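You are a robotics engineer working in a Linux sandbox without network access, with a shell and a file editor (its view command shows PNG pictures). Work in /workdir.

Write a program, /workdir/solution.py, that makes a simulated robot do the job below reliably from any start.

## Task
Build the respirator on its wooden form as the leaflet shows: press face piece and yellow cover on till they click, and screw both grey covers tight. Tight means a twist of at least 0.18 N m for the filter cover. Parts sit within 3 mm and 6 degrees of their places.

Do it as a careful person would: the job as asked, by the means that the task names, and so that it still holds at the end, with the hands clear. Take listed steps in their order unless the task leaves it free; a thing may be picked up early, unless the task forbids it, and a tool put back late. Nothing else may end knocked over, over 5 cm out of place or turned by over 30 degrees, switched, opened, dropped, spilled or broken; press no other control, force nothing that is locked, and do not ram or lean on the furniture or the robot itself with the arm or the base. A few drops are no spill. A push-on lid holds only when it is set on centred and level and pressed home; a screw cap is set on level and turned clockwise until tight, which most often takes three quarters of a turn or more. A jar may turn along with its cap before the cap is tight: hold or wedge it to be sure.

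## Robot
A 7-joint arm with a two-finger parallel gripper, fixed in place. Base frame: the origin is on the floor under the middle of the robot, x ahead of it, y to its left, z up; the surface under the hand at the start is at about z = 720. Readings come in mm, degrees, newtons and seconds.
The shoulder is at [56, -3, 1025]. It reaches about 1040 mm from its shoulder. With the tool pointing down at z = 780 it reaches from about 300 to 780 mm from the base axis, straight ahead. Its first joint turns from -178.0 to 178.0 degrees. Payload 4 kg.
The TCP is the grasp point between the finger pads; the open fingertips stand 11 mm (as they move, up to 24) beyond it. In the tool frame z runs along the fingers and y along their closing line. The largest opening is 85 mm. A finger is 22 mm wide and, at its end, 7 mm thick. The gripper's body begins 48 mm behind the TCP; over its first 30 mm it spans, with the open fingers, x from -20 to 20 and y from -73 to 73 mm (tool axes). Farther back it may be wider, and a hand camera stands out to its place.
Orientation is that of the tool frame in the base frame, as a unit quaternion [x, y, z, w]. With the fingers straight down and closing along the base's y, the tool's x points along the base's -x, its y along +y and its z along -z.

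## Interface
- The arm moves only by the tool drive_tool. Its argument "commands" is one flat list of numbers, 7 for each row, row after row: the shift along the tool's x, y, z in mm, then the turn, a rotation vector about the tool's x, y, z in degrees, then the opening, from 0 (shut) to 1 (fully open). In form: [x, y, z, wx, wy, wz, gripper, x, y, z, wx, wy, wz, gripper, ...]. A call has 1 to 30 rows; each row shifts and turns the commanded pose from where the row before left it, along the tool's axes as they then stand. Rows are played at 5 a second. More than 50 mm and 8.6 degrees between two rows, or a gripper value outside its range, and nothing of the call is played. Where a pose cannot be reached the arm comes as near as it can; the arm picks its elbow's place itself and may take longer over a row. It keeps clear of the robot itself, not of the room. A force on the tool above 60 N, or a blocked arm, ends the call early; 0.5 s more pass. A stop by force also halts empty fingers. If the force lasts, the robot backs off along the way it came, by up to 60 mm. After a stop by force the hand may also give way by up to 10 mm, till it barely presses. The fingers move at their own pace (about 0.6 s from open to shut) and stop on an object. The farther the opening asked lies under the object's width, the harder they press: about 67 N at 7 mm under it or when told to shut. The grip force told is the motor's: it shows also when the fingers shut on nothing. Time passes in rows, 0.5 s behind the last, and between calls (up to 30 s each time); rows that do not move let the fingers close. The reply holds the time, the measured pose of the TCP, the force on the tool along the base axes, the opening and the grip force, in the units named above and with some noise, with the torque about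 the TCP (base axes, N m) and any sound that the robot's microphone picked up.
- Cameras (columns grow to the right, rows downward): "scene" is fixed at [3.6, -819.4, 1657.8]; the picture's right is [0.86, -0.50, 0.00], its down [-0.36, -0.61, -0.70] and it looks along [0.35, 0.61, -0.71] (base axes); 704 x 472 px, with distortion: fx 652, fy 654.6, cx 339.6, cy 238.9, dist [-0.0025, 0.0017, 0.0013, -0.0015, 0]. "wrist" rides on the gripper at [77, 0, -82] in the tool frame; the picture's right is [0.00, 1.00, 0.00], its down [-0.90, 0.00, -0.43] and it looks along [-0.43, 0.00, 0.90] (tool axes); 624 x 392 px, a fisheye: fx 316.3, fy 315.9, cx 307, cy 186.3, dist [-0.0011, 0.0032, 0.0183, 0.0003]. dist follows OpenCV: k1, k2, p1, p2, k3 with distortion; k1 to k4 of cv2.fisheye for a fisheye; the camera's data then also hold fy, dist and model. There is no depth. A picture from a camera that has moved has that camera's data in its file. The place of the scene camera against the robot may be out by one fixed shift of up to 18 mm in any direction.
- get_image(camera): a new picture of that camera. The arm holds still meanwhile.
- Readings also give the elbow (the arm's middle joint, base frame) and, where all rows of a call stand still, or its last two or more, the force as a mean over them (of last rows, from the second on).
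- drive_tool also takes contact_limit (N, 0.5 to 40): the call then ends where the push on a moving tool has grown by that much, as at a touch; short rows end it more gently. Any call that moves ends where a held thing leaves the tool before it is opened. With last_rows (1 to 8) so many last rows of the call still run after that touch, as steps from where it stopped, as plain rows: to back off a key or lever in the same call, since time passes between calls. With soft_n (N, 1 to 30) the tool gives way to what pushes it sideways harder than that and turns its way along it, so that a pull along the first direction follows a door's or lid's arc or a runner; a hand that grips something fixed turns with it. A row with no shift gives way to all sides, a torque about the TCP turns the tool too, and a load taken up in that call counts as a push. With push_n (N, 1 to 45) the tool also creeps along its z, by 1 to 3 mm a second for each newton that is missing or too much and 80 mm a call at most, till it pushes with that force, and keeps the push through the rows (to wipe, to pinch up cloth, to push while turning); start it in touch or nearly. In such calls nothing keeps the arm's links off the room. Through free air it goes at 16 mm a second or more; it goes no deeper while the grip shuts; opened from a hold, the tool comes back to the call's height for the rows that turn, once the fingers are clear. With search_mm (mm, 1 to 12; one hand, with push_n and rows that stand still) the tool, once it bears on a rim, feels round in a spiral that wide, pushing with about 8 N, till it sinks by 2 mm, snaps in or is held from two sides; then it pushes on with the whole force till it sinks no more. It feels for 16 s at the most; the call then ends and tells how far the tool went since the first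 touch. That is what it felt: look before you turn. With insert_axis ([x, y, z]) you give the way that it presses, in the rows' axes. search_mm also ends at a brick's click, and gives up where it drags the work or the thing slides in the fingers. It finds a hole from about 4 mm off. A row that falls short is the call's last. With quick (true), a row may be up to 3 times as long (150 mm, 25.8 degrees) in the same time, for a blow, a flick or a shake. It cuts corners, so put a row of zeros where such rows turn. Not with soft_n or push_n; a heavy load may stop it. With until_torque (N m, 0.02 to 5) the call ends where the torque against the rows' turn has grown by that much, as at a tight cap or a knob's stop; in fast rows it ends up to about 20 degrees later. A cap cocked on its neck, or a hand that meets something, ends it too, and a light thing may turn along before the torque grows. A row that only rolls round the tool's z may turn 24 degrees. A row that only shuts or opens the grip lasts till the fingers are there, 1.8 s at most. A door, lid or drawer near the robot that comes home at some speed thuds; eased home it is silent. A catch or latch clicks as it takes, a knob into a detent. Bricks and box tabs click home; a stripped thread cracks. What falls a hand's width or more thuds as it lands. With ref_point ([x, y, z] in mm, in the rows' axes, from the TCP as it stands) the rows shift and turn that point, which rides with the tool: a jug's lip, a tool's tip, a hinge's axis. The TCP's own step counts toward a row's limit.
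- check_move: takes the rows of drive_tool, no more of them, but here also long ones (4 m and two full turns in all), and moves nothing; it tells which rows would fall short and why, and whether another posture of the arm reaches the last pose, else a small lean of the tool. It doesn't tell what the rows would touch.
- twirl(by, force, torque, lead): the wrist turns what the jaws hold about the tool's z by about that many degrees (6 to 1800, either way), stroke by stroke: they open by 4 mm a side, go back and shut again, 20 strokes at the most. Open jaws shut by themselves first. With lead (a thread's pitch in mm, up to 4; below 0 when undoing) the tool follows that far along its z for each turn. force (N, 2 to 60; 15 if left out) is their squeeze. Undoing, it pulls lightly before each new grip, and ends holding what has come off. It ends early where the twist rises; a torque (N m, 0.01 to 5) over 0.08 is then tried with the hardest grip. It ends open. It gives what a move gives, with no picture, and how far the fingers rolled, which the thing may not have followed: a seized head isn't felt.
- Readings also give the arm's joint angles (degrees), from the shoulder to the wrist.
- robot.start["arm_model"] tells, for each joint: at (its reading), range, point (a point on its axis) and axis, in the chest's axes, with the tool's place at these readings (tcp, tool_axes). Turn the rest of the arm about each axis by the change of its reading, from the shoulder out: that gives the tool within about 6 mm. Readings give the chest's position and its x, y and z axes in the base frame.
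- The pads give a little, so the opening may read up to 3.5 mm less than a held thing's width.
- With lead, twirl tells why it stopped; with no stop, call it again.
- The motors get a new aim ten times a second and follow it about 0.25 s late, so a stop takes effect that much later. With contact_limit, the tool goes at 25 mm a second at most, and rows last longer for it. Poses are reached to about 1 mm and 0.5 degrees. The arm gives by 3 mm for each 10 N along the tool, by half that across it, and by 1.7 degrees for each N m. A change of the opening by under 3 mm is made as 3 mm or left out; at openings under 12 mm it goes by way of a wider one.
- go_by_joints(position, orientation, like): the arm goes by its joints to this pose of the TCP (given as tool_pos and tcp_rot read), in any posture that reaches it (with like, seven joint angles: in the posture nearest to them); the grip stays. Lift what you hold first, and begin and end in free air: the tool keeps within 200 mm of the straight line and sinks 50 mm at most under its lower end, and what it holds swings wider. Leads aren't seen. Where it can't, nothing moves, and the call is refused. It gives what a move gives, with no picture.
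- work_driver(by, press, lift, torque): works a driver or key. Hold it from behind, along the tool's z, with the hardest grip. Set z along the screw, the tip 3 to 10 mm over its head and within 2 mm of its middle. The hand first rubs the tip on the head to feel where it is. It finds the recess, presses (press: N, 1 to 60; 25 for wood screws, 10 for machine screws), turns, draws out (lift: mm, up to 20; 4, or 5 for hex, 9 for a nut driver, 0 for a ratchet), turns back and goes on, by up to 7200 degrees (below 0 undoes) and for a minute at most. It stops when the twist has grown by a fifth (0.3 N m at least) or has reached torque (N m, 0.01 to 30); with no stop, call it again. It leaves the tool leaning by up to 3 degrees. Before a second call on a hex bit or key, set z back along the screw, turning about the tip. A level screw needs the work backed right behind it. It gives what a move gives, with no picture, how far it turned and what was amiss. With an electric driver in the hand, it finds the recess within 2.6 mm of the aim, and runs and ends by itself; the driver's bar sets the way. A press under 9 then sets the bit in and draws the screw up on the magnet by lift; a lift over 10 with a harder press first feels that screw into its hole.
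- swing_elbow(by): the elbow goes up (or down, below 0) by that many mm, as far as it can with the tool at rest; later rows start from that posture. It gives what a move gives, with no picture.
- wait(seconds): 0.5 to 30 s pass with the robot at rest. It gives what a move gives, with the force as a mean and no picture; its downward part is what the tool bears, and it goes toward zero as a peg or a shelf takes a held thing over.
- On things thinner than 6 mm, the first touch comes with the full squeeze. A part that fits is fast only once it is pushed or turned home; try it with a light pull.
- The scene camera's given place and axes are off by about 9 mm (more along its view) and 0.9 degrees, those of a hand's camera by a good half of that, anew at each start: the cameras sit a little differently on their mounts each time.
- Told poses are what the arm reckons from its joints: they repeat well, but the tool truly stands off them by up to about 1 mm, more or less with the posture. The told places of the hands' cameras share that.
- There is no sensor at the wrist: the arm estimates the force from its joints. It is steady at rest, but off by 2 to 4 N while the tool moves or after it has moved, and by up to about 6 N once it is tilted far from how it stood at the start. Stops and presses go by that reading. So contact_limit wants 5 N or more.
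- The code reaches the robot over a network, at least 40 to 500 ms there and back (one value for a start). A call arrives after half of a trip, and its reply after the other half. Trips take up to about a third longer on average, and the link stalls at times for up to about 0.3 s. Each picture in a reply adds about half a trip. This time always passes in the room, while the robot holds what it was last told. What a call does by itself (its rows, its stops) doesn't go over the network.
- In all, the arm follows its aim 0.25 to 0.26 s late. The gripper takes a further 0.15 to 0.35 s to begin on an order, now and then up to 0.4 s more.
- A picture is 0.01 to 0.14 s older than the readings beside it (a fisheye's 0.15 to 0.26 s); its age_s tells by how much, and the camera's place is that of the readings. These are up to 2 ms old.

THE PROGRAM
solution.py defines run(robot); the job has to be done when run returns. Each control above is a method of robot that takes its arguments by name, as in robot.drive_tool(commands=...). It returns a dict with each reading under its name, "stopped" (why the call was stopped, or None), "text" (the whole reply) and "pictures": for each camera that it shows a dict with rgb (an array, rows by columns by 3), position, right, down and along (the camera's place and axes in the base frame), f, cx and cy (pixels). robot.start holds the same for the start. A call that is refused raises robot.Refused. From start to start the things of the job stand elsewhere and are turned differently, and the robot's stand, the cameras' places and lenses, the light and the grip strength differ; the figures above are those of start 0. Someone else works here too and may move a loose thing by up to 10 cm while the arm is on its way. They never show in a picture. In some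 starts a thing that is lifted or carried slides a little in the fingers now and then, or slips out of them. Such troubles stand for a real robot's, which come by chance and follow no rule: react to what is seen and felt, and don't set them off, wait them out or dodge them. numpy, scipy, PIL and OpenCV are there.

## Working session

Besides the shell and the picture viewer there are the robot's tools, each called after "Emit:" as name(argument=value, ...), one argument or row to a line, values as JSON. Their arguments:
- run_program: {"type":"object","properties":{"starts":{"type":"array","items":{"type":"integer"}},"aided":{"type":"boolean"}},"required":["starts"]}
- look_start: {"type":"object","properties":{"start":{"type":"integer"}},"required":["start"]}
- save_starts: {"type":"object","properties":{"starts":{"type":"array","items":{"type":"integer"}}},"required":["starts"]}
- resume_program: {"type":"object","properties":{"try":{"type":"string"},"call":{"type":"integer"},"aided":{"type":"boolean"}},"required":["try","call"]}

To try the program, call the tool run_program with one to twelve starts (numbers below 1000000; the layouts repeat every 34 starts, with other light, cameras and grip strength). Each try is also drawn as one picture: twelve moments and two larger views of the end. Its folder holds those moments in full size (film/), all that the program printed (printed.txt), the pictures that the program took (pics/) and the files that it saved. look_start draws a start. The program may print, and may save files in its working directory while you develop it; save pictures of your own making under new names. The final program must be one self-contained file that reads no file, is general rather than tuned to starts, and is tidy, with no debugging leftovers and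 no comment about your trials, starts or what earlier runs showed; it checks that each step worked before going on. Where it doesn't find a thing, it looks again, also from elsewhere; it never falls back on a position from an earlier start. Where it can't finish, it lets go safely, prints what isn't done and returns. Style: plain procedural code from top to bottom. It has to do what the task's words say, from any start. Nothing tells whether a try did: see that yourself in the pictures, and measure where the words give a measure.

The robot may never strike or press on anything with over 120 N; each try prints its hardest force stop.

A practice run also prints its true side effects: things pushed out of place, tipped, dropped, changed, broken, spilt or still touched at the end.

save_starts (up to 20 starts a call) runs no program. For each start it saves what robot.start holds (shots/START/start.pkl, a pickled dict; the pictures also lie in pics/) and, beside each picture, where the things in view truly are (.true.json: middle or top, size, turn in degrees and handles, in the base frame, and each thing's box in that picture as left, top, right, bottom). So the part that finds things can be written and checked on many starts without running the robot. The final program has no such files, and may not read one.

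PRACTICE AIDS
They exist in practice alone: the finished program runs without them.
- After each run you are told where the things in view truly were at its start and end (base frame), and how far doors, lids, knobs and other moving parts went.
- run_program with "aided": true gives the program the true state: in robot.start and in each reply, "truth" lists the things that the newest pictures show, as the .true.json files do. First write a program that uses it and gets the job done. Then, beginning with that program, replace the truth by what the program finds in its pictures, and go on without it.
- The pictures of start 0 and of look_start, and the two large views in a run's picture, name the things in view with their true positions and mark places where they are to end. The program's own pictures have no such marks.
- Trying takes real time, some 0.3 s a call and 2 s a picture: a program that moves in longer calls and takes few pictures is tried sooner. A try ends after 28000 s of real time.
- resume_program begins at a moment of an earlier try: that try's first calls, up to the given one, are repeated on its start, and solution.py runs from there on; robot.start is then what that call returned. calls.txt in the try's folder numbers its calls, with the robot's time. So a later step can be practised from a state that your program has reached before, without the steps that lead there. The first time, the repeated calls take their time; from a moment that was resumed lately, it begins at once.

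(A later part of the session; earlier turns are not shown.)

Emit:
run_program(
  starts=[0,4,5,6,7,10,13,14],
  aided=true,
)

```text
start 0: the program ran to its end; ended at 518 s after 292 calls; force stops 0; side effects: none; picture: runs/021_start0/film.png
truly, at the start (base frame, mm): valve disc middle [599.0, 97.0, 729.0], turned 122.0 degrees; valve disc middle [400.0, -53.0, 729.0], turned -160.0 degrees; valve disc middle [445.0, 33.0, 729.0], turned 155.0 degrees; pleated filter middle [331.0, -163.0, 731.0], turned 156.0 degrees; pleated filter middle [447.0, -358.0, 731.0], turned -121.0 degrees; respirator face piece middle [409.0, 180.0, 751.0], turned -54.0 degrees; filter cover middle [595.0, -256.0, 732.0], turned 29.0 degrees; filter cover middle [342.0, -276.0, 732.0], turned -161.0 degrees; outlet cover middle [582.0, -371.0, 731.0], turned -10.0 degrees; glove pack middle [460.0, -480.0, 739.0], turned -1.0 degrees; thermometer box middle [460.0, -580.0, 740.0], turned 1.0 degrees
truly, at the end (base frame, mm): valve disc middle [460.0, -100.0, 788.0], turned 112.0 degrees; pleated filter middle [511.0, -56.0, 794.0], turned -173.0 degrees; pleated filter middle [511.0, -144.0, 794.0], turned -78.0 degrees; respirator face piece middle [509.0, -100.0, 764.0], turned -90.0 degrees; filter cover middle [512.0, -56.0, 796.0], turned 44.0 degrees; filter cover middle [512.0, -144.0, 796.0], turned -127.0 degrees; outlet cover middle [460.0, -100.0, 790.0], turned 26.0 degrees; respirator leaflet middle [787.0, -115.0, 853.0], turned -100.0 degrees; glove pack middle [460.0, -480.0, 739.0], turned -1.0 degrees
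truly, parts that move: brown carton left bottom flap turns from 90 (shut) to 0 (open) degrees: 0 at the start, 0 to 0 on the way, 0 at the end
The respirator is built.
mount [-0.7 -0.3  8.9  0.1 -0.5 -0.1] form [ 510.5 -100.6  359.9]

start 4: the program ran to its end; ended at 649 s after 376 calls; force stops 0; side effects: none; picture: runs/021_start4/film.png
truly, at the start (base frame, mm): valve disc middle [315.0, 575.0, 729.0], turned 166.0 degrees; valve disc middle [349.0, 212.0, 729.0], turned 89.0 degrees; valve disc middle [425.0, 539.0, 729.0], turned 45.0 degrees; pleated filter middle [448.0, 235.0, 731.0], turned 68.0 degrees; pleated filter middle [602.0, 304.0, 731.0], turned -52.0 degrees; respirator face piece middle [288.0, 393.0, 751.0], turned -30.0 degrees; filter cover middle [612.0, 425.0, 732.0], turned -114.0 degrees; filter cover middle [699.0, 266.0, 732.0], turned -158.0 degrees; outlet cover middle [546.0, 207.0, 731.0], turned 134.0 degrees
truly, at the end (base frame, mm): valve disc middle [431.0, 361.0, 788.0], turned 146.0 degrees; pleated filter middle [437.0, 428.0, 794.0], turned 81.0 degrees; pleated filter middle [499.0, 367.0, 794.0], turned 166.0 degrees; respirator face piece middle [466.0, 395.0, 764.0], turned -45.0 degrees; filter cover middle [437.0, 429.0, 796.0], turned -114.0 degrees; filter cover middle [499.0, 366.0, 796.0], turned -146.0 degrees; outlet cover middle [431.0, 361.0, 790.0], turned 156.0 degrees; respirator leaflet middle [651.0, 624.0, 853.0], turned -46.0 degrees; glove pack middle [700.0, 92.0, 739.0], turned 44.0 degrees
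truly, parts that move: brown carton left top flap turns from 90 (shut) to 0 (open) degrees: 0 at the start, 0 to 0 on the way, 0 at the end; brown carton left wall turns from 90 (shut) to 0 (open) degrees: 2 at the start, 2 to 2 on the way, 2 at the end; brown carton front top flap turns from 90 (shut) to 0 (open) degrees: 0 at the start, 0 to 0 on the way, 0 at the end; brown carton left bottom flap turns from 90 (shut) to 0 (open) degrees: 0 at the start, 0 to 0 on the way, 0 at the end
Beginning again with the filter: the filter is not home.
Beginning again with the grey cover: the grey cover is not where it was seen.
The respirator is built.
mount [-0.1 -2.8 11.1 -0.4  0.5 -0.3] form [466.6 395.9  45. ]

start 5: the program ran to its end; ended at 627 s after 327 calls; force stops 0; side effects: none; picture: runs/021_start5/film.png
truly, at the start (base frame, mm): valve disc middle [361.0, 566.0, 729.0], turned -174.0 degrees; valve disc middle [679.0, 391.0, 729.0], turned -93.0 degrees; valve disc middle [452.0, 270.0, 729.0], turned -41.0 degrees; pleated filter middle [728.0, 236.0, 731.0], turned -18.0 degrees; pleated filter middle [652.0, 319.0, 731.0], turned -175.0 degrees; respirator face piece middle [251.0, 500.0, 751.0], turned -34.0 degrees; filter cover middle [365.0, 299.0, 732.0], turned 65.0 degrees; filter cover middle [552.0, 264.0, 732.0], turned -20.0 degrees; outlet cover middle [584.0, 530.0, 731.0], turned -75.0 degrees
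truly, at the end (base frame, mm): valve disc middle [467.0, 397.0, 788.0], turned 168.0 degrees; pleated filter middle [533.0, 402.0, 794.0], turned 17.0 degrees; pleated filter middle [472.0, 464.0, 794.0], turned -159.0 degrees; respirator face piece middle [501.0, 431.0, 764.0], turned -45.0 degrees; filter cover middle [534.0, 401.0, 796.0], turned 56.0 degrees; filter cover middle [472.0, 464.0, 796.0], turned -2.0 degrees; outlet cover middle [466.0, 396.0, 790.0], turned -73.0 degrees; respirator leaflet middle [758.0, 619.0, 853.0], turned -46.0 degrees; glove pack middle [735.0, 127.0, 739.0], turned 44.0 degrees
truly, parts that move: brown carton left wall turns from 90 (shut) to 0 (open) degrees: 2 at the start, 2 to 2 on the way, 2 at the end; brown carton left bottom flap turns from 90 (shut) to 0 (open) degrees: 0 at the start, 0 to 0 on the way, 0 at the end; brown carton left top flap turns from 90 (shut) to 0 (open) degrees: 0 at the start, 0 to 0 on the way, 0 at the end; brown carton front top flap turns from 90 (shut) to 0 (open) degrees: 0 at the start, 0 to 0 on the way, 0 at the end; brown carton front bottom flap turns from 90 (shut) to 0 (open) degrees: 0 at the start, 0 to 0 on the way, 0 at the end
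The respirator is built.
mount [ 0.2  3.6 -2.5 -0.5  1.   0.2] form [501.5 431.2  45. ]

start 6: the program ran to its end; ended at 638 s after 343 calls; force stops 0; side effects: none; picture: runs/021_start6/film.png
truly, at the start (base frame, mm): valve disc middle [439.0, 440.0, 729.0], turned -8.0 degrees; valve disc middle [466.0, 383.0, 729.0], turned 139.0 degrees; valve disc middle [582.0, 67.0, 729.0], turned -4.0 degrees; pleated filter middle [662.0, -14.0, 731.0], turned -35.0 degrees; pleated filter middle [729.0, 219.0, 731.0], turned 16.0 degrees; respirator face piece middle [273.0, 382.0, 751.0], turned -147.0 degrees; filter cover middle [477.0, 52.0, 732.0], turned -29.0 degrees; filter cover middle [790.0, 97.0, 732.0], turned 128.0 degrees; outlet cover middle [392.0, 294.0, 731.0], turned 4.0 degrees
truly, at the end (base frame, mm): valve disc middle [502.0, 220.0, 788.0], turned -13.0 degrees; pleated filter middle [569.0, 225.0, 794.0], turned 2.0 degrees; pleated filter middle [508.0, 287.0, 794.0], turned 42.0 degrees; respirator face piece middle [536.0, 254.0, 764.0], turned -46.0 degrees; filter cover middle [508.0, 288.0, 796.0], turned 1.0 degrees; filter cover middle [570.0, 225.0, 796.0], turned 169.0 degrees; outlet cover middle [502.0, 220.0, 790.0], turned 48.0 degrees; respirator leaflet middle [731.0, 455.0, 853.0], turned -46.0 degrees; glove pack middle [771.0, -49.0, 739.0], turned 44.0 degrees
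truly, parts that move: brown carton left wall turns from 90 (shut) to 0 (open) degrees: 2 at the start, 2 to 2 on the way, 2 at the end; brown carton left bottom flap turns from 90 (shut) to 0 (open) degrees: 0 at the start, 0 to 0 on the way, 0 at the end; brown carton front bottom flap turns from 90 (shut) to 0 (open) degrees: 0 at the start, 0 to 0 on the way, 0 at the end; brown carton left top flap turns from 90 (shut) to 0 (open) degrees: 0 at the start, 0 to 0 on the way, 0 at the end; brown carton front top flap turns from 90 (shut) to 0 (open) degrees: 0 at the start, 0 to 0 on the way, 0 at the end
Beginning again with the filter: the filter did not sink into its place.
The respirator is built.
mount [ 0.6 -7.3 -1.2 -0.2  0.5 -0.9] form [537.  254.7  44.9]

start 7: the program ran to its end; ended at 583 s after 310 calls; force stops 0; side effects: none; picture: runs/021_start7/film.png
truly, at the start (base frame, mm): valve disc middle [687.0, 327.0, 729.0], turned 57.0 degrees; valve disc middle [275.0, 602.0, 729.0], turned -100.0 degrees; valve disc middle [345.0, 268.0, 729.0], turned 165.0 degrees; pleated filter middle [324.0, 193.0, 731.0], turned -65.0 degrees; pleated filter middle [592.0, 50.0, 731.0], turned 40.0 degrees; respirator face piece middle [271.0, 370.0, 751.0], turned -41.0 degrees; filter cover middle [815.0, 174.0, 732.0], turned 127.0 degrees; filter cover middle [658.0, 158.0, 732.0], turned -135.0 degrees; outlet cover middle [744.0, 230.0, 731.0], turned -104.0 degrees
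truly, at the end (base frame, mm): valve disc middle [467.0, 255.0, 788.0], turned -126.0 degrees; pleated filter middle [471.0, 322.0, 794.0], turned -56.0 degrees; pleated filter middle [534.0, 260.0, 794.0], turned 79.0 degrees; respirator face piece middle [501.0, 289.0, 764.0], turned -45.0 degrees; filter cover middle [535.0, 260.0, 796.0], turned 161.0 degrees; filter cover middle [472.0, 322.0, 796.0], turned -117.0 degrees; outlet cover middle [467.0, 254.0, 790.0], turned -77.0 degrees; respirator leaflet middle [711.0, 513.0, 853.0], turned -43.0 degrees; glove pack middle [735.0, -14.0, 739.0], turned 44.0 degrees
truly, parts that move: brown carton left top flap turns from 90 (shut) to 0 (open) degrees: 0 at the start, 0 to 0 on the way, 0 at the end; brown carton left wall turns from 90 (shut) to 0 (open) degrees: 2 at the start, 2 to 2 on the way, 2 at the end; brown carton front top flap turns from 90 (shut) to 0 (open) degrees: 0 at the start, 0 to 0 on the way, 0 at the end; brown carton front bottom flap turns from 90 (shut) to 0 (open) degrees: 0 at the start, 0 to 0 on the way, 0 at the end; brown carton left bottom flap turns from 90 (shut) to 0 (open) degrees: 0 at the start, 0 to 0 on the way, 0 at the end
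The respirator is built.
mount [ 0.6 -2.  10.6 -0.1 -0.  -0.4] form [502. 290.  45.]

start 10: the program ran to its end; ended at 679 s after 341 calls; force stops 0; side effects: none; picture: runs/021_start10/film.png
truly, at the start (base frame, mm): valve disc middle [376.0, 379.0, 729.0], turned -56.0 degrees; valve disc middle [392.0, 587.0, 729.0], turned -127.0 degrees; valve disc middle [402.0, 226.0, 729.0], turned 133.0 degrees; pleated filter middle [790.0, 199.0, 731.0], turned -157.0 degrees; pleated filter middle [629.0, 144.0, 731.0], turned -135.0 degrees; respirator face piece middle [259.0, 312.0, 751.0], turned 44.0 degrees; filter cover middle [462.0, 500.0, 732.0], turned 36.0 degrees; filter cover middle [476.0, 59.0, 732.0], turned -108.0 degrees; outlet cover middle [698.0, 182.0, 731.0], turned 111.0 degrees; glove pack middle [735.0, -14.0, 739.0], turned 44.0 degrees
truly, at the end (base frame, mm): valve disc middle [467.0, 255.0, 788.0], turned -142.0 degrees; pleated filter middle [534.0, 260.0, 794.0], turned -106.0 degrees; pleated filter middle [472.0, 322.0, 794.0], turned -103.0 degrees; respirator face piece middle [501.0, 289.0, 764.0], turned -45.0 degrees; filter cover middle [472.0, 323.0, 796.0], turned 23.0 degrees; filter cover middle [534.0, 260.0, 796.0], turned -80.0 degrees; outlet cover middle [466.0, 255.0, 790.0], turned 142.0 degrees; respirator leaflet middle [672.0, 513.0, 853.0], turned -45.0 degrees; glove pack middle [735.0, -14.0, 739.0], turned 44.0 degrees
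truly, parts that move: brown carton left top flap turns from 90 (shut) to 0 (open) degrees: 0 at the start, 0 to 0 on the way, 0 at the end; brown carton left wall turns from 90 (shut) to 0 (open) degrees: 2 at the start, 2 to 2 on the way, 2 at the end; brown carton front top flap turns from 90 (shut) to 0 (open) degrees: 0 at the start, 0 to 0 on the way, 0 at the end; brown carton left bottom flap turns from 90 (shut) to 0 (open) degrees: 0 at the start, 0 to 0 on the way, 0 at the end
Beginning again with the filter: the filter did not sink into its place.
The respirator is built.
mount [-0.  -5.7  3.  -0.1 -0.1  0.2] form [502.6 290.4  44.9]

start 13: the program ran to its end; ended at 573 s after 312 calls; force stops 0; side effects: none; picture: runs/021_start13/film.png
truly, at the start (base frame, mm): valve disc middle [373.0, 529.0, 729.0], turned 73.0 degrees; valve disc middle [500.0, 497.0, 729.0], turned 125.0 degrees; valve disc middle [425.0, 249.0, 729.0], turned 13.0 degrees; pleated filter middle [535.0, 141.0, 731.0], turned -74.0 degrees; pleated filter middle [687.0, 345.0, 731.0], turned -19.0 degrees; respirator face piece middle [334.0, 366.0, 751.0], turned -26.0 degrees; filter cover middle [708.0, 209.0, 732.0], turned -108.0 degrees; filter cover middle [670.0, 69.0, 732.0], turned -149.0 degrees; outlet cover middle [614.0, 410.0, 731.0], turned -61.0 degrees; glove pack middle [771.0, 21.0, 739.0], turned 44.0 degrees; thermometer box middle [841.0, -49.0, 740.0], turned 46.0 degrees
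truly, at the end (base frame, mm): valve disc middle [502.0, 290.0, 788.0], turned 50.0 degrees; pleated filter middle [569.0, 295.0, 794.0], turned -45.0 degrees; pleated filter middle [507.0, 358.0, 794.0], turned -77.0 degrees; respirator face piece middle [536.0, 325.0, 764.0], turned -45.0 degrees; filter cover middle [508.0, 358.0, 796.0], turned -97.0 degrees; filter cover middle [570.0, 296.0, 796.0], turned -121.0 degrees; outlet cover middle [502.0, 290.0, 790.0], turned -63.0 degrees; respirator leaflet middle [762.0, 476.0, 853.0], turned -45.0 degrees; glove pack middle [771.0, 21.0, 739.0], turned 44.0 degrees
truly, parts that move: brown carton left top flap turns from 90 (shut) to 0 (open) degrees: 0 at the start, 0 to 0 on the way, 0 at the end; brown carton left wall turns from 90 (shut) to 0 (open) degrees: 2 at the start, 2 to 2 on the way, 2 at the end; brown carton left bottom flap turns from 90 (shut) to 0 (open) degrees: 0 at the start, 0 to 0 on the way, 0 at the end; brown carton front top flap turns from 90 (shut) to 0 (open) degrees: 0 at the start, 0 to 0 on the way, 0 at the end; brown carton front bottom flap turns from 90 (shut) to 0 (open) degrees: 0 at the start, 0 to 0 on the way, 0 at the end
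The respirator is built.
mount [-4.3  4.6 -6.4 -0.1 -0.3 -0.3] form [536.7 325.8  44.9]

start 14: the program ran to its end; ended at 1051 s after 576 calls; force stops 0; side effects: none; picture: runs/021_start14/film.png
truly, at the start (base frame, mm): valve disc middle [392.0, 513.0, 729.0], turned -166.0 degrees; valve disc middle [638.0, 445.0, 729.0], turned 47.0 degrees; valve disc middle [397.0, 258.0, 729.0], turned -133.0 degrees; pleated filter middle [599.0, 147.0, 731.0], turned -3.0 degrees; pleated filter middle [406.0, 184.0, 731.0], turned 131.0 degrees; respirator face piece middle [282.0, 414.0, 751.0], turned 107.0 degrees; filter cover middle [689.0, 227.0, 732.0], turned 140.0 degrees; filter cover middle [673.0, 392.0, 732.0], turned 52.0 degrees; outlet cover middle [573.0, 33.0, 731.0], turned 106.0 degrees; glove pack middle [735.0, 57.0, 739.0], turned 44.0 degrees
truly, at the end (base frame, mm): valve disc middle [467.0, 326.0, 788.0], turned -176.0 degrees; pleated filter middle [534.0, 331.0, 794.0], turned 27.0 degrees; pleated filter middle [472.0, 392.0, 794.0], turned 147.0 degrees; respirator face piece middle [501.0, 360.0, 764.0], turned -45.0 degrees; filter cover middle [535.0, 331.0, 796.0], turned 155.0 degrees; filter cover middle [472.0, 393.0, 796.0], turned 66.0 degrees; outlet cover middle [567.0, 63.0, 739.0], turned -83.0 degrees; glove pack middle [735.0, 58.0, 739.0], turned 43.0 degrees; thermometer box middle [806.0, -14.0, 740.0], turned 46.0 degrees; brown carton left bottom flap middle [850.0, -203.0, 728.0], turned to 0.0 degrees (shut 90.0, open 0.0); brown carton left wall middle [909.0, -145.0, 728.0], turned to 2.0 degrees (shut 90.0, open 0.0); brown carton left top flap middle [967.0, -87.0, 728.0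], turned to 0.0 degrees (shut 90.0, open 0.0); brown carton front bottom flap middle [872.0, -231.0, 722.0], turned to 0.0 degrees (shut 90.0, open 0.0); brown carton middle [933.0, -170.0, 722.0], turned -45.0 degrees
truly, parts that move: brown carton left wall turns from 90 (shut) to 0 (open) degrees: 2 at the start, 2 to 2 on the way, 2 at the end; brown carton left bottom flap turns from 90 (shut) to 0 (open) degrees: 0 at the start, 0 to 0 on the way, 0 at the end; brown carton left top flap turns from 90 (shut) to 0 (open) degrees: 0 at the start, 0 to 0 on the way, 0 at the end; brown carton front bottom flap turns from 90 (shut) to 0 (open) degrees: 0 at the start, 0 to 0 on the way, 0 at the end; brown carton front top flap turns from 90 (shut) to 0 (open) degrees: 0 at the start, 0 to 0 on the way, 0 at the end
Beginning again with the grey cover: the held thing left the tool.
Beginning again with the yellow cover: the held thing left the tool.
While setting the yellow cover up: the fingers met something on the way down to the yellow cover.
While setting the yellow cover up: the fingers met something on the way down to the yellow cover.
While setting the yellow cover up: the fingers met something on the way down to the yellow cover.
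While setting the yellow cover up: the fingers met something on the way down to the yellow cover.
While setting the yellow cover up: the fingers met something on the way down to the yellow cover.
While setting the yellow cover up: the fingers met something on the way down to the yellow cover.
While setting the yellow cover up: the fingers met something on the way down to the yellow cover.
While setting the yellow cover up: the fingers met something on the way down to the yellow cover.
While setting the yellow cover up: the fingers met something on the way down to the yellow cover.
Stopped: a fallen yellow cover could not be set up again. Not put on: yellow cover.
mount [ 0.4  3.7  5.1  0.3  0.5 -0.8] form [501.  360.1  45. ]
```

```bash
cd /workdir; ls runs/021_start14 | head -5; dev/L runs/021_start14/log.txt 230 | tail -60; for s in 4 6 10; do echo == $s; dev/L runs/021_start$s/log.txt 220 | grep -B12 -A6 "RAISES" | head -50; done
```

```text
calls.txt
e057.pkl
e070.pkl
e076.pkl
e082.pkl
 282.9 lower [filter,1] -> True
 289.2 inspect [filter,1] -> [[532.7 330.5 783.4 45.4 0.1 1.9],True]
 289.2 placed truth [534.0, 331.0, 794.0] 0 [783.0, 805.0]
 317.9 set_down [-6.02] -> [601.5 251. 720. -47.9 0. 0. ]
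 333.0 check_hold [{}] -> 1.03
 337.6 lower [grey cover,0] -> True
 399.3 reply [471.4 393.2 811. ] F [0.2, 1.3, 0.5] Tz -0.07 w 72.8 | t at the wrist rose to the torque asked for | None ['fingers rolled: 692.0']
 399.3 twirl [900] -> 692.00
 403.4 reply [471.4 393.2 811.2] F [0.1, 0.8, 0.5] Tz 0.48 w 59.2 | | None []
 406.5 screw [0] -> True
 413.1 inspect [grey cover,0] -> [[472.3 392.9 785.1 45.1 0. -1.5],True]
 413.1 placed truth [472.0, 393.0, 796.0] 0 [784.0, 808.0]
 431.1 reply [626.2 270.2 790. ] F [0.8, 1.5, -0.6] Tz -0.23 w 0.0 | in row 4: the held thing left the tool | None []
 461.4 EXAMINE grey cover 57 guess [688.7 252.9 724. ] got (([689.7, 251.9, 731. ]), 'tilt 0') truth ([691.0, 252.0, 732.0], 0)
 461.4 recover [grey cover] -> [689.7 251.9 720. 0. 0. 0. ]
 489.9 check_hold [{}] -> 1.52
 503.0 reply [533.7 331. 815.5] F [-1.7, 0.5, -0.4] Tz 0.05 w 58.8 | in row 5: it sank and bears again, or is held from two sides | None []
 503.0 lower [grey cover,1] -> True
 567.0 reply [534. 331. 812.2] F [1.4, 2.0, 0.1] Tz -0.23 w 72.8 | t at the wrist rose to the torque asked for | None ['fingers rolled: 701.0']
 567.0 twirl [900] -> 701.00
 571.1 reply [533.9 331. 812. ] F [2.6, 2.2, 1.1] Tz 0.41 w 59.2 | | None []
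 574.0 screw [1] -> True
 580.6 inspect [grey cover,1] -> [[533.9 330.9 784.9 45.4 0.7 -0.3],True]
 580.6 placed truth [535.0, 331.0, 796.0] 0 [784.0, 808.0]
 598.8 reply [543.8 162.7 795.6] F [-1.5, 1.5, 0.5] Tz -0.09 w 0.0 | in row 6: the held thing left the tool | None []
 628.8 EXAMINE yellow cover 70 guess [628.8 163. 712. ] got (([628.8, 164. , 732. ]), 'tilt 176') truth ([630.0, 164.0, 731.0], 180)
 628.8 plan_righting [yellow cover,[628.5 164.8 743. 0. 165.8 58.6],arr] -> [[633.1 151.9 746.2],109.48,40,-45.81,56,0,37.90]
 660.3 set_down [-45.81] -> [556.2 58.3 720. 77.1 0. 0. ]
 661.5 reply [517.4 53.7 787.5] F [-1.4, 1.1, 0.8] Tz -0.38 w 52.8 | | None []
 690.4 EXAMINE yellow cover 76 guess [565.2 63.4 712. ] got (([566.2, 63.4, 741. ]), 'tilt 88') truth ([567.0, 63.0, 739.0], 90)
 690.4 plan_righting [yellow cover,[555.3 62.3 740.6 0. -8.8 87.3],arr] -> [[575.6 64.3 755.6],185.76,30,-55.00,56,0,37.90]
 703.8 grip [yellow cover,[555.3 62.3 740.6 0. -8.8 87.3],[575.6 64.3 755.6],185.76,0,37.90] RAISES Setback('the fingers met something on the way down to the yellow cover')
 732.3 EXAMINE yellow cover 82 guess [563.5 63.1 712. ] got (([566.5, 63.1, 740. ]), 'tilt 88') truth ([567.0, 63.0, 739.0], 90)
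 732.3 plan_righting [yellow cover,[555.6 62. 739.6 0. -8.8 87.3],arr] -> [[575.9 64. 754.6],185.76,30,-55.00,56,0,37.90]
 746.1 grip [yellow cover,[555.6 62. 739.6 0. -8.8 87.3],[575.9 64. 754.6],185.76,0,37.90] RAISES Setback('the fingers met something on the way down to the yellow cover')
 775.2 EXAMINE yellow cover 88 guess [564. 62.6 712. ] got (([566. , 63.6, 740. ]), 'tilt 88') truth ([567.0, 63.0, 739.0], 90)
 775.2 plan_righting [yellow cover,[555.1 62.5 739.6 0. -8.8 87.3],arr] -> [[575.4 64.5 754.6],185.76,30,-55.00,56,0,37.90]
 789.1 grip [yellow cover,[555.1 62.5 739.6 0. -8.8 87.3],[575.4 64.5 754.6],185.76,0,37.90] RAISES Setback('the fingers met something on the way down to the yellow cover')
 817.6 EXAMINE yellow cover 94 guess [563.1 63.3 712. ] got (([566.1, 63.3, 741. ]), 'tilt 88') truth ([567.0, 63.0, 739.0], 90)
 817.6 plan_righting [yellow cover,[555.2 62.2 740.6 0. -8.8 87.3],arr] -> [[575.5 64.2 755.6],185.76,30,-55.00,56,0,37.90]
 831.5 grip [yellow cover,[555.2 62.2 740.6 0. -8.8 87.3],[575.5 64.2 755.6],185.76,0,37.90] RAISES Setback('the fingers met something on the way down to the yellow cover')
 860.9 EXAMINE yellow cover 100 guess [563.1 62.6 712. ] got (([566.1, 63.6, 740. ]), 'tilt 88') truth ([567.0, 63.0, 739.0], 90)
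 860.9 plan_righting [yellow cover,[555.2 62.5 739.6 0. -8.8 87.3],arr] -> [[575.5 64.5 754.6],185.76,30,-55.00,56,0,37.90]
 864.3 reply [560.5 22. 856.4] F [1.6, 1.7, -0.4] Tz -0.44 w 84.8 | | None []
 874.9 grip [yellow cover,[555.2 62.5 739.6 0. -8.8 87.3],[575.5 64.5 754.6],185.76,0,37.90] RAISES Setback('the fingers met something on the way down to the yellow cover')
 903.4 EXAMINE yellow cover 106 guess [563.1 62.3 712. ] got (([566.1, 63.3, 740. ]), 'tilt 88') truth ([567.0, 63.0, 739.0], 90)
 903.4 plan_righting [yellow cover,[555.2 62.2 739.6 0. -8.8 87.3],arr] -> [[575.5 64.2 754.6],185.76,30,-55.00,56,0,37.90]
 917.0 grip [yellow cover,[555.2 62.2 739.6 0. -8.8 87.3],[575.5 64.2 754.6],185.76,0,37.90] RAISES Setback('the fingers met something on the way down to the yellow cover')
 946.0 EXAMINE yellow cover 112 guess [563.2 62. 712. ] got (([566.2, 63. , 740. ]), 'tilt 88') truth ([567.0, 63.0, 739.0], 90)
 946.0 plan_righting [yellow cover,[555.3 61.9 739.6 0. -8.8 87.3],arr] -> [[575.6 63.9 754.6],185.76,30,-55.00,56,0,37.90]
 959.7 grip [yellow cover,[555.3 61.9 739.6 0. -8.8 87.3],[575.6 63.9 754.6],185.76,0,37.90] RAISES Setback('the fingers met something on the way down to the yellow cover')
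 988.5 EXAMINE yellow cover 118 guess [563.8 64.2 712. ] got (([565.8, 63.2, 740. ]), 'tilt 88') truth ([567.0, 63.0, 739.0], 90)
 988.5 plan_righting [yellow cover,[554.9 62.1 739.6 0. -8.8 87.3],arr] -> [[575.2 64.1 754.6],185.76,30,-55.00,56,0,37.90]
1002.5 grip [yellow cover,[554.9 62.1 739.6 0. -8.8 87.3],[575.2 64.1 754.6],185.76,0,37.90] RAISES Setback('the fingers met something on the way down to the yellow cover')
1031.3 reply [560. 21.6 830.7] F [1.2, 3.3, 0.4] Tz -0.37 w 84.8 | | None []
1031.3 EXAMINE yellow cover 124 guess [562.8 63.5 712. ] got (([565.8, 63.5, 740. ]), 'tilt 88') truth ([567.0, 63.0, 739.0], 90)
1031.3 plan_righting [yellow cover,[554.9 62.4 739.6 0. -8.8 87.3],arr] -> [[575.2 64.4 754.6],185.76,30,-55.00,56,0,37.90]
1045.3 grip [yellow cover,[554.9 62.4 739.6 0. -8.8 87.3],[575.2 64.4 754.6],185.76,0,37.90] RAISES Setback('the fingers met something on the way down to the yellow cover')
1045.3 recover [yellow cover] RAISES Unfinished('a fallen yellow cover could not be set up again')
1045.3 build [yellow cover,2] RAISES Unfinished('a fallen yellow cover could not be set up again')
== 4
 368.7 reply [499.7 366.6 816.7] F [0.8, 0.2, -1.2] Tz 0.16 w 47.1 | in row 5: it sank and bears again, or is held from two sides | None []
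 368.7 lower [filter,1] -> True
 374.8 inspect [filter,1] -> [[500. 367.4 784.8 45.2 0.4 0.4],True]
 374.8 placed truth [500.0, 367.0, 794.0] 0 [783.0, 805.0]
 391.5 check_hold [{}] -> 1.91
 396.0 lower [grey cover,0] -> True
 457.2 reply [437. 428.2 810.6] F [-0.6, -0.2, -0.2] Tz 0.08 w 72.9 | t at the wrist rose to the torque asked for | None ['fingers rolled: 691.0']
 457.2 twirl [900] -> 691.00
 461.1 reply [437. 428.4 811.2] F [-1.3, -0.6, 2.4] Tz 0.53 w 58.8 | | None []
 463.8 screw [0] -> True
 470.1 inspect [grey cover,0] -> [[437.5 429.7 785.8 45. 0.6 -0.8],True]
 470.1 placed truth [437.0, 429.0, 796.0] 0 [784.0, 808.0]
 479.2 approach [grey cover,[700. 267.7 720. 0. 0. 0. ]] RAISES Setback('the grey cover is not where it was seen')
 505.9 EXAMINE grey cover 70 guess [699.2 265.7 724. ] got (([699.2, 265.7, 732. ]), 'tilt 0') truth ([699.0, 266.0, 732.0], 0)
 505.9 recover [grey cover] -> [699.2 265.7 720. 0. 0. 0. ]
 532.5 check_hold [{}] -> 2.48
 537.1 lower [grey cover,1] -> True
 598.3 reply [499.5 365.9 812. ] F [0.0, -1.4, -1.8] Tz 0.16 w 73.2 | t at the wrist rose to the torque asked for | None ['fingers rolled: 702.0']
 598.3 twirl [900] -> 702.00
== 6
== 10
```

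```bash
cd /workdir; awk '$0 ~ /69[0-9]\.|70[0-9]\./' runs/021_start14/calls.txt | cut -c1-260 | head -30; for s in 6 10; do echo == $s; dev/L runs/021_start$s/log.txt 220 | grep -B4 -A6 "lower.*False" | head -50; done; echo == 4; dev/L runs/021_start4/log.txt 220 | grep -B5 -A6 "False"; grep -A3 -B6 "approach.*RAISES" runs/021_start4/log.txt | cut -c1-250
```

```text
373 690.4 s drive_tool
374 690.5 s get_image
375 693.5 s drive_tool
376 697.3 s drive_tool
377 699.0 s drive_tool
378 700.7 s drive_tool
379 701.5 s drive_tool
380 703.8 s drive_tool
381 704.8 s drive_tool
382 706.1 s drive_tool
383 707.6 s drive_tool
384 708.9 s drive_tool
== 6
 241.8 inspect [filter,0] -> [[507.4 285.8 783.5 44.6 -1.7 0.5],True]
 241.8 placed truth [507.0, 287.0, 794.0] 0 [783.0, 805.0]
 263.2 check_hold [{}] -> 2.62
 274.5 reply [571. 226.8 822. ] F [-2.4, -0.9, 0.6] Tz -0.2 w 47.2 | in row 5: it sank and bears again, or is held from two sides | None []
 274.5 lower [filter,1] -> False
 287.0 set_down [1.12] -> [648.6 155. 720. -2.9 0. 0. ]
 316.0 EXAMINE filter 44 guess [643.4 155.9 712. ] got (([644.4, 155.9, 732. ]), 'tilt 0') truth ([645.0, 156.0, 731.0], 0)
 316.0 recover [filter] -> [644.4 155.9 720. 0. 0. 0. ]
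 339.7 check_hold [{}] -> 2.78
 351.2 reply [570.5 226.5 818.8] F [-1.2, 0.1, 1.5] Tz -0.11 w 48.0 | in row 5: it sank and bears again, or is held from two sides | None []
 351.2 lower [filter,1] -> True
== 10
 234.3 inspect [valve disc,2] -> [[468.1 254.9 780.8 44.9 -0.6 1.2],True]
 234.3 placed truth [467.0, 255.0, 788.0] 0 [779.0, 797.0]
 258.0 check_hold [{}] -> 2.65
 270.5 reply [473.9 324.3 822.5] F [0.8, 0.7, 0.6] Tz 0.05 w 47.3 | in row 5: it sank and bears again, or is held from two sides | None []
 270.5 lower [filter,0] -> False
 283.6 set_down [0.00] -> [377.5 454.7 720. 40.8 0. 0. ]
 314.2 EXAMINE filter 39 guess [373.8 451.5 712. ] got (([374.8, 450.5, 731. ]), 'tilt 0') truth ([374.0, 451.0, 731.0], 0)
 314.2 recover [filter] -> [374.8 450.5 720. 0. 0. 0. ]
 341.2 check_hold [{}] -> 1.91
 346.8 lower [filter,0] -> True
 354.5 inspect [filter,0] -> [[472.9 322.2 784. 44.9 -0.7 -0.3],True]
== 4
 225.4 inspect [filter,0] -> [[437.9 428.3 784.3 45. -0.2 -0.3],True]
 225.4 placed truth [437.0, 428.0, 794.0] 0 [783.0, 805.0]
 241.9 check_hold [{}] -> 2.01
 253.9 reply [497.3 364.3 822.1] F [1.0, -0.1, -0.3] Tz 0.06 w 47.1 | in row 5: it sank and bears again, or is held from two sides | None []
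 253.9 lower [filter,1] -> True
 259.5 inspect [filter,1] -> [[497.8 364.3 783.6 45.2 3.5 -3.2],False]
 259.5 placed truth [499.0, 366.0, 800.0] 15 [783.0, 816.0]
 284.9 EXAMINE filter 46 guess [496.7 365. 784. ] got (([498.7, 366. , 801. ]), 'tilt 19') truth ([499.0, 366.0, 800.0], 15)
 284.9 plan_righting [filter,[500.6 369. 790.6 0. 16.1 -10.1],arr] -> [[497.1 363.5 817.1],-122.17,-10,9.04,66,44,47.30]
 312.4 set_down [9.04] -> [ 571.1 291.1 720. -108.3 0. 0. ]
 336.8 EXAMINE filter 52 guess [571.5 289.9 724. ] got (([570.5, 289.9, 732. ]), 'tilt 0') truth ([570.0, 290.0, 731.0], 0)
 336.8 recover [filter] -> [570.5 289.9 720. 0. 0. 0. ]
 470.1    placed truth [437.0, 429.0, 796.0] 0 [784.0, 808.0]
 470.1 build [grey cover,0] -> None
 473.2 plan_grip [grey cover,[700. 267.7 720. 0. 0. 0. ],arr] -> [202.72,0]
 477.0    found grey cover [65] [699.2 265.5   0. ] truth [[699.0, 266.0]]
 477.0 plan_grip [grey cover,[699.2 265.5 720. 0. 0. 0. ],arr] -> [202.58,0]
 479.2    found grey cover [66] truth [[699.0, 266.0]]
 479.2 approach [grey cover,[700. 267.7 720. 0. 0. 0. ]] RAISES Setback('the grey cover is not where it was seen')
 494.8 suspects [[{},{},{}],grey cover,[699.2 265.7 775. ],260] -> [[699.2 265.7 724. 0. 0. 0. ],[464.2 413.2 784. 0. 0. 0. ],[939.2 510.7 712. 0. 0. 0. ],[874.2 513.2 748. 0. 0. 0. ],[914.2 513.2 724. 0. 0. 0. ],[946.7 230.7 748. 0. 0. 0. ]]
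 505.9 how_it_lies [[{},{},{}],grey cover,[699.2 265.7 724. 0. 0. 0. ]] -> [[699.2 265.7 721. 0. 0. 0. ],1.52]
 505.9 EXAMINE grey cover 70 guess [699.2 265.7 724. ] got (array([699.2, 265.7, 732. ]), 'tilt 0') truth ([699.0, 266.0, 732.0], 0)
```

```bash
cd /workdir; for s in 0 4 5 6 7 10 13 14; do echo == $s; grep -E "held truth|fit (filter|face)|check_hold|lower|placed truth|reply" runs/021_start$s/log.txt | sed -E 's/ +/ /g' | grep -B4 -A2 "lower \[filter" | grep -vE "^--|placed" | cut -c1-170; done
```

```text
== 0
 234.4 held truth [512.0, -57.0, 833.0] 0 [822.0, 844.0] believed [512.8 -56.7 821.5 30.9 0.3 0. ]
 234.4 fit filter view [38] d [ 1.1 -1.1 1.6 0. -0. -0.7] q 0.96
 234.4 check_hold [{}] -> 2.24
 239.0 reply [511.5 -56.7 817.8] F [-1.1, 1.0, 0.9] Tz 0.06 w 47.6 | in row 11: the force on the tool changed by as much as was asked | None []
 239.0 lower [filter,0] -> True
 245.0 fit filter view [39, 40] d [-0.5 0.2 1.1 0. -0.1 0. ] q 0.87
 265.3 held truth [513.0, -144.0, 833.0] 0 [822.0, 844.0] believed [ 512.7 -144.5 822.4 43.2 -0.1 -0. ]
 265.3 fit filter view [43] d [ 1.5 -0.5 1.9 0. 0. -0.5] q 0.95
 265.3 check_hold [{}] -> 2.45
 270.0 reply [ 511.1 -144.1 817.8] F [-1.3, 1.0, 0.5] Tz 0.1 w 47.2 | in row 11: the force on the tool changed by as much as was asked | None []
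 270.0 lower [filter,1] -> True
 276.5 fit filter view [44, 45] d [-1.1 0.1 0.9 0. 0.1 0.8] q 0.91
== 4
 197.4 held truth [436.0, 428.0, 832.0] 0 [821.0, 844.0] believed [436. 427.8 821.8 13.6 0.1 0.1]
 197.4 fit filter view [35] d [ 1. 1. 1.6 0. 0.4 -0.4] q 0.91
 197.4 check_hold [{}] -> 2.13
 201.6 reply [438.4 429.6 822.6] F [0.7, 0.0, 0.4] Tz 0.12 w 47.1 | in row 9: the force on the tool changed by as much as was asked | None []
 218.7 lower [filter,0] -> True
 225.4 fit filter view [36, 37] d [ 1. 0.3 1.3 0. -0.2 -0.3] q 0.86
 241.9 fit filter view [40] d [-1.2 -1.2 -1. 0. -1.4 1.4] q 0.70
 241.9 check_hold [{}] -> 2.01
 245.7 reply [498.4 365.8 826.8] F [0.4, -1.6, 0.6] Tz 0.2 w 47.1 | in row 8: the force on the tool changed by as much as was asked | None []
 253.9 reply [497.3 364.3 822.1] F [1.0, -0.1, -0.3] Tz 0.06 w 47.1 | in row 5: it sank and bears again, or is held from two sides | None []
 253.9 lower [filter,1] -> True
 259.5 fit filter view [41, 42] d [-0.3 -2.1 0.6 0. 3.5 -3.2] q 0.36
 360.2 fit filter view [57] d [ 0.6 1.3 2. 0. 0.3 -0.3] q 0.94
 360.2 check_hold [{}] -> 2.46
 364.2 reply [499.6 366.5 823.8] F [1.3, 1.0, -2.0] Tz 0.13 w 47.7 | in row 9: the force on the tool changed by as much as was asked | None []
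 368.7 reply [499.7 366.6 816.7] F [0.8, 0.2, -1.2] Tz 0.16 w 47.1 | in row 5: it sank and bears again, or is held from two sides | None []
 368.7 lower [filter,1] -> True
 374.8 fit filter view [58, 59] d [1.9 1. 1.8 0. 0.4 0.4] q 0.80
== 5
 282.9 held truth [473.0, 465.0, 833.0] 0 [822.0, 844.0] believed [471.9 464.1 821.9 16.5 -0.1 -0.1]
 282.9 fit filter view [37] d [ 1. 1.5 1.7 0. 0.7 -0.7] q 0.94
 282.9 check_hold [{}] -> 2.47
 288.1 reply [471.3 462.8 818.4] F [-2.1, 0.4, 1.5] Tz 0.07 w 48.0 | in row 11: the force on the tool changed by as much as was asked | None []
 288.1 lower [filter,0] -> True
 295.1 fit filter view [38, 39] d [-0.6 -0.9 0.6 0. -1. 0.6] q 0.83
 317.2 held truth [533.0, 403.0, 833.0] 0 [822.0, 844.0] believed [533.3 402.2 822. 35.3 -0.1 0. ]
 317.2 fit filter view [42] d [-0.1 0.5 1.9 0. 0.5 -0.5] q 0.91
 317.2 check_hold [{}] -> 1.97
 322.3 reply [533.3 401.7 818.2] F [2.1, -0.1, 2.4] Tz 0.16 w 47.5 | in row 11: the force on the tool changed by as much as was asked | None []
 322.3 lower [filter,1] -> True
 329.4 fit filter view [43, 44] d [-0.8 0.1 0.9 0. 0. 0.8] q 0.85
== 6
 229.9 held truth [508.0, 287.0, 832.0] 0 [821.0, 844.0] believed [507.4 287.2 821.5 27. 0.1 -0.4]
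 229.9 fit filter view [35] d [ 1.2 0.5 1.8 0. 0.6 -0.6] q 0.95
 229.9 check_hold [{}] -> 2.23
 234.9 reply [507.1 286.8 817.7] F [-1.4, 1.7, 1.1] Tz 0.14 w 48.0 | in row 11: the force on the tool changed by as much as was asked | None []
 234.9 lower [filter,0] -> True
 241.8 fit filter view [36, 37] d [-0.2 -1. 0.5 0. -1.7 0.5] q 0.70
 263.2 fit filter view [40] d [ 1.3 1. 2. 0. 0.7 -0.7] q 0.96
 263.2 check_hold [{}] -> 2.62
 267.5 reply [570.2 225.4 823.9] F [1.5, 1.8, 0.5] Tz -0.23 w 47.2 | in row 9: the force on the tool changed by as much as was asked | None []
 274.5 reply [571. 226.8 822. ] F [-2.4, -0.9, 0.6] Tz -0.2 w 47.2 | in row 5: it sank and bears again, or is held from two sides | None []
 274.5 lower [filter,1] -> False
 284.1 reply [647.5 155.5 758.8] F [-1.6, 0.1, 2.3] Tz -0.01 w 47.2 | in row 14: the force on the tool changed by as much as was asked | None []
 339.7 held truth [569.0, 226.0, 833.0] 0 [822.0, 844.0] believed [568.6 225.7 821.2 40. 0.1 -0. ]
 339.7 fit filter view [49] d [ 1.6 1.1 2. 0. 0.7 -0.7] q 0.94
 339.7 check_hold [{}] -> 2.78
 343.5 reply [567.6 225.3 828.9] F [-1.3, 0.2, 1.2] Tz 0.04 w 48.0 | in row 6: the force on the tool changed by as much as was asked | None []
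 351.2 reply [570.5 226.5 818.8] F [-1.2, 0.1, 1.5] Tz -0.11 w 48.0 | in row 5: it sank and bears again, or is held from two sides | None []
 351.2 lower [filter,1] -> True
 357.7 fit filter view [50, 51] d [-0.4 0. 0.9 0. -0.1 2.2] q 0.78
== 7
 234.9 held truth [472.0, 322.0, 833.0] 0 [822.0, 844.0] believed [472.2 322.2 821.9 8.9 -0. 0. ]
 234.9 fit filter view [35] d [ 1.2 0.5 1.8 0. 0.3 -0.3] q 0.94
 234.9 check_hold [{}] -> 2.17
 240.1 reply [471. 322.1 818.1] F [-1.6, -0.7, 2.4] Tz -0.1 w 47.3 | in row 11: the force on the tool changed by as much as was asked | None []
 240.1 lower [filter,0] -> True
 246.9 fit filter view [36, 37] d [-0.4 -0.1 0.8 0. -1.1 0.1] q 0.80
 270.7 held truth [534.0, 261.0, 832.0] 0 [821.0, 843.0] believed [534. 261.4 821.1 39.2 -0.2 -0.2]
 270.7 fit filter view [40] d [ 0.8 0.6 1.9 0. 0.4 -0.4] q 0.94
 270.7 check_hold [{}] -> 2.18
 275.9 reply [533.5 260.1 817.8] F [1.3, -0.6, 2.8] Tz -0.05 w 47.3 | in row 11: the force on the tool changed by as much as was asked | None []
 275.9 lower [filter,1] -> True
 283.1 fit filter view [41, 42] d [-0.1 -0.3 1.1 0. -0.1 0.8] q 0.81
== 10
 258.0 fit filter view [35] d [ 1.5 1.2 1.8 0. 0.5 -0.5] q 0.92
 258.0 check_hold [{}] -> 2.65
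 262.6 reply [472.7 322.6 824.4] F [2.5, 3.2, 2.6] Tz 0.11 w 47.3 | in row 8: the force on the tool changed by as much as was asked | None []
 270.5 reply [473.9 324.3 822.5] F [0.8, 0.7, 0.6] Tz 0.05 w 47.3 | in row 5: it sank and bears again, or is held from two sides | None []
 270.5 lower [filter,0] -> False
 280.5 reply [376.4 453.4 758.8] F [-0.7, 0.7, -0.1] Tz -0.1 w 47.3 | in row 14: the force on the tool changed by as much as was asked | None []
 341.2 held truth [472.0, 322.0, 833.0] 0 [821.0, 844.0] believed [472.7 322. 821.4 -9.9 -0. -0. ]
 341.2 fit filter view [44] d [ 1. 0.6 1.5 0. 0.5 -0.5] q 0.95
 341.2 check_hold [{}] -> 1.91
 346.8 reply [472.2 321.9 817.6] F [0.4, 1.4, 1.3] Tz 0.12 w 47.3 | in row 11: the force on the tool changed by as much as was asked | None []
 346.8 lower [filter,0] -> True
 354.5 fit filter view [45, 46] d [-0.2 -0.2 1. 0. -0.7 -0.3] q 0.84
 401.8 held truth [534.0, 262.0, 833.0] 0 [822.0, 844.0] believed [534.5 261.3 821.6 37.1 0.2 0.1]
 401.8 fit filter view [51] d [ 0.7 1.1 2.1 0. 0.5 -0.5] q 0.97
 401.8 check_hold [{}] -> 2.46
 407.1 reply [534.5 260. 818. ] F [-0.2, 0.4, 1.3] Tz 0.08 w 47.6 | in row 11: the force on the tool changed by as much as was asked | None []
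 407.1 lower [filter,1] -> True
 414.4 fit filter view [52, 53] d [-0.7 -0.6 0.4 0. 0.1 0.5] q 0.81
== 13
 257.6 fit filter view [37] d [ 0.3 1.9 1.4 0. 0.5 -0.5] q 0.94
 257.6 check_hold [{}] -> 2.35
 262.1 reply [508.4 358.8 823.5] F [0.0, -0.4, 0.8] Tz 0.13 w 47.7 | in row 10: the force on the tool changed by as much as was asked | None []
 266.4 reply [507. 358.4 816.6] F [0.5, -1.6, 0.0] Tz 0.23 w 47.1 | in row 5: it sank and bears again, or is held from two sides | None []
 266.4 lower [filter,0] -> True
 273.3 fit filter view [38, 39] d [-0.6 0.5 0.7 0. 0.2 0.8] q 0.84
 293.6 held truth [569.0, 297.0, 833.0] 0 [822.0, 844.0] believed [568.8 296.7 821.4 28.6 -0.2 0. ]
 293.6 fit filter view [42] d [ 0.9 1.5 1.8 0. 0.7 -0.7] q 0.98
 293.6 check_hold [{}] -> 2.49
 298.4 reply [569.2 295.2 817.7] F [-0.1, 0.1, 1.7] Tz 0.33 w 48.0 | in row 11: the force on the tool changed by as much as was asked | None []
 298.4 lower [filter,1] -> True
 302.2 reply [568.5 295.5 841.7] F [-1.0, 1.8, 0.1] Tz 0.39 w 59.1 | | None []
 304.6 fit filter view [43, 44] d [-1. -0.8 0.5 0. 0.9 1.7] q 0.78
== 14
 246.4 held truth [472.0, 393.0, 833.0] 0 [822.0, 844.0] believed [471.1 392.3 821.9 16.8 0.1 -0.1]
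 246.4 fit filter view [37] d [ 0.7 0.7 1.5 0. 0.5 -0.5] q 0.89
 246.4 check_hold [{}] -> 1.80
 251.1 reply [470.8 391.8 817.6] F [-0.3, 2.4, 1.8] Tz 0.05 w 47.2 | in row 11: the force on the tool changed by as much as was asked | None []
 251.1 lower [filter,0] -> True
 257.5 fit filter view [38, 39] d [-0.3 -0.6 0.2 0. -1.7 0.4] q 0.77
 278.1 held truth [534.0, 331.0, 833.0] 0 [822.0, 844.0] believed [533.5 331.6 821.6 29.6 0.4 -0. ]
 278.1 fit filter view [42] d [ 0.7 0.5 1.5 0. 0.5 -0.5] q 0.93
 278.1 check_hold [{}] -> 1.75
 282.9 reply [533.1 330.4 817.9] F [-1.5, 1.2, 2.7] Tz -0.02 w 47.6 | in row 11: the force on the tool changed by as much as was asked | None []
 282.9 lower [filter,1] -> True
 289.2 fit filter view [43, 44] d [-0.6 -0.6 0.4 0. 0.1 1.9] q 0.81
```

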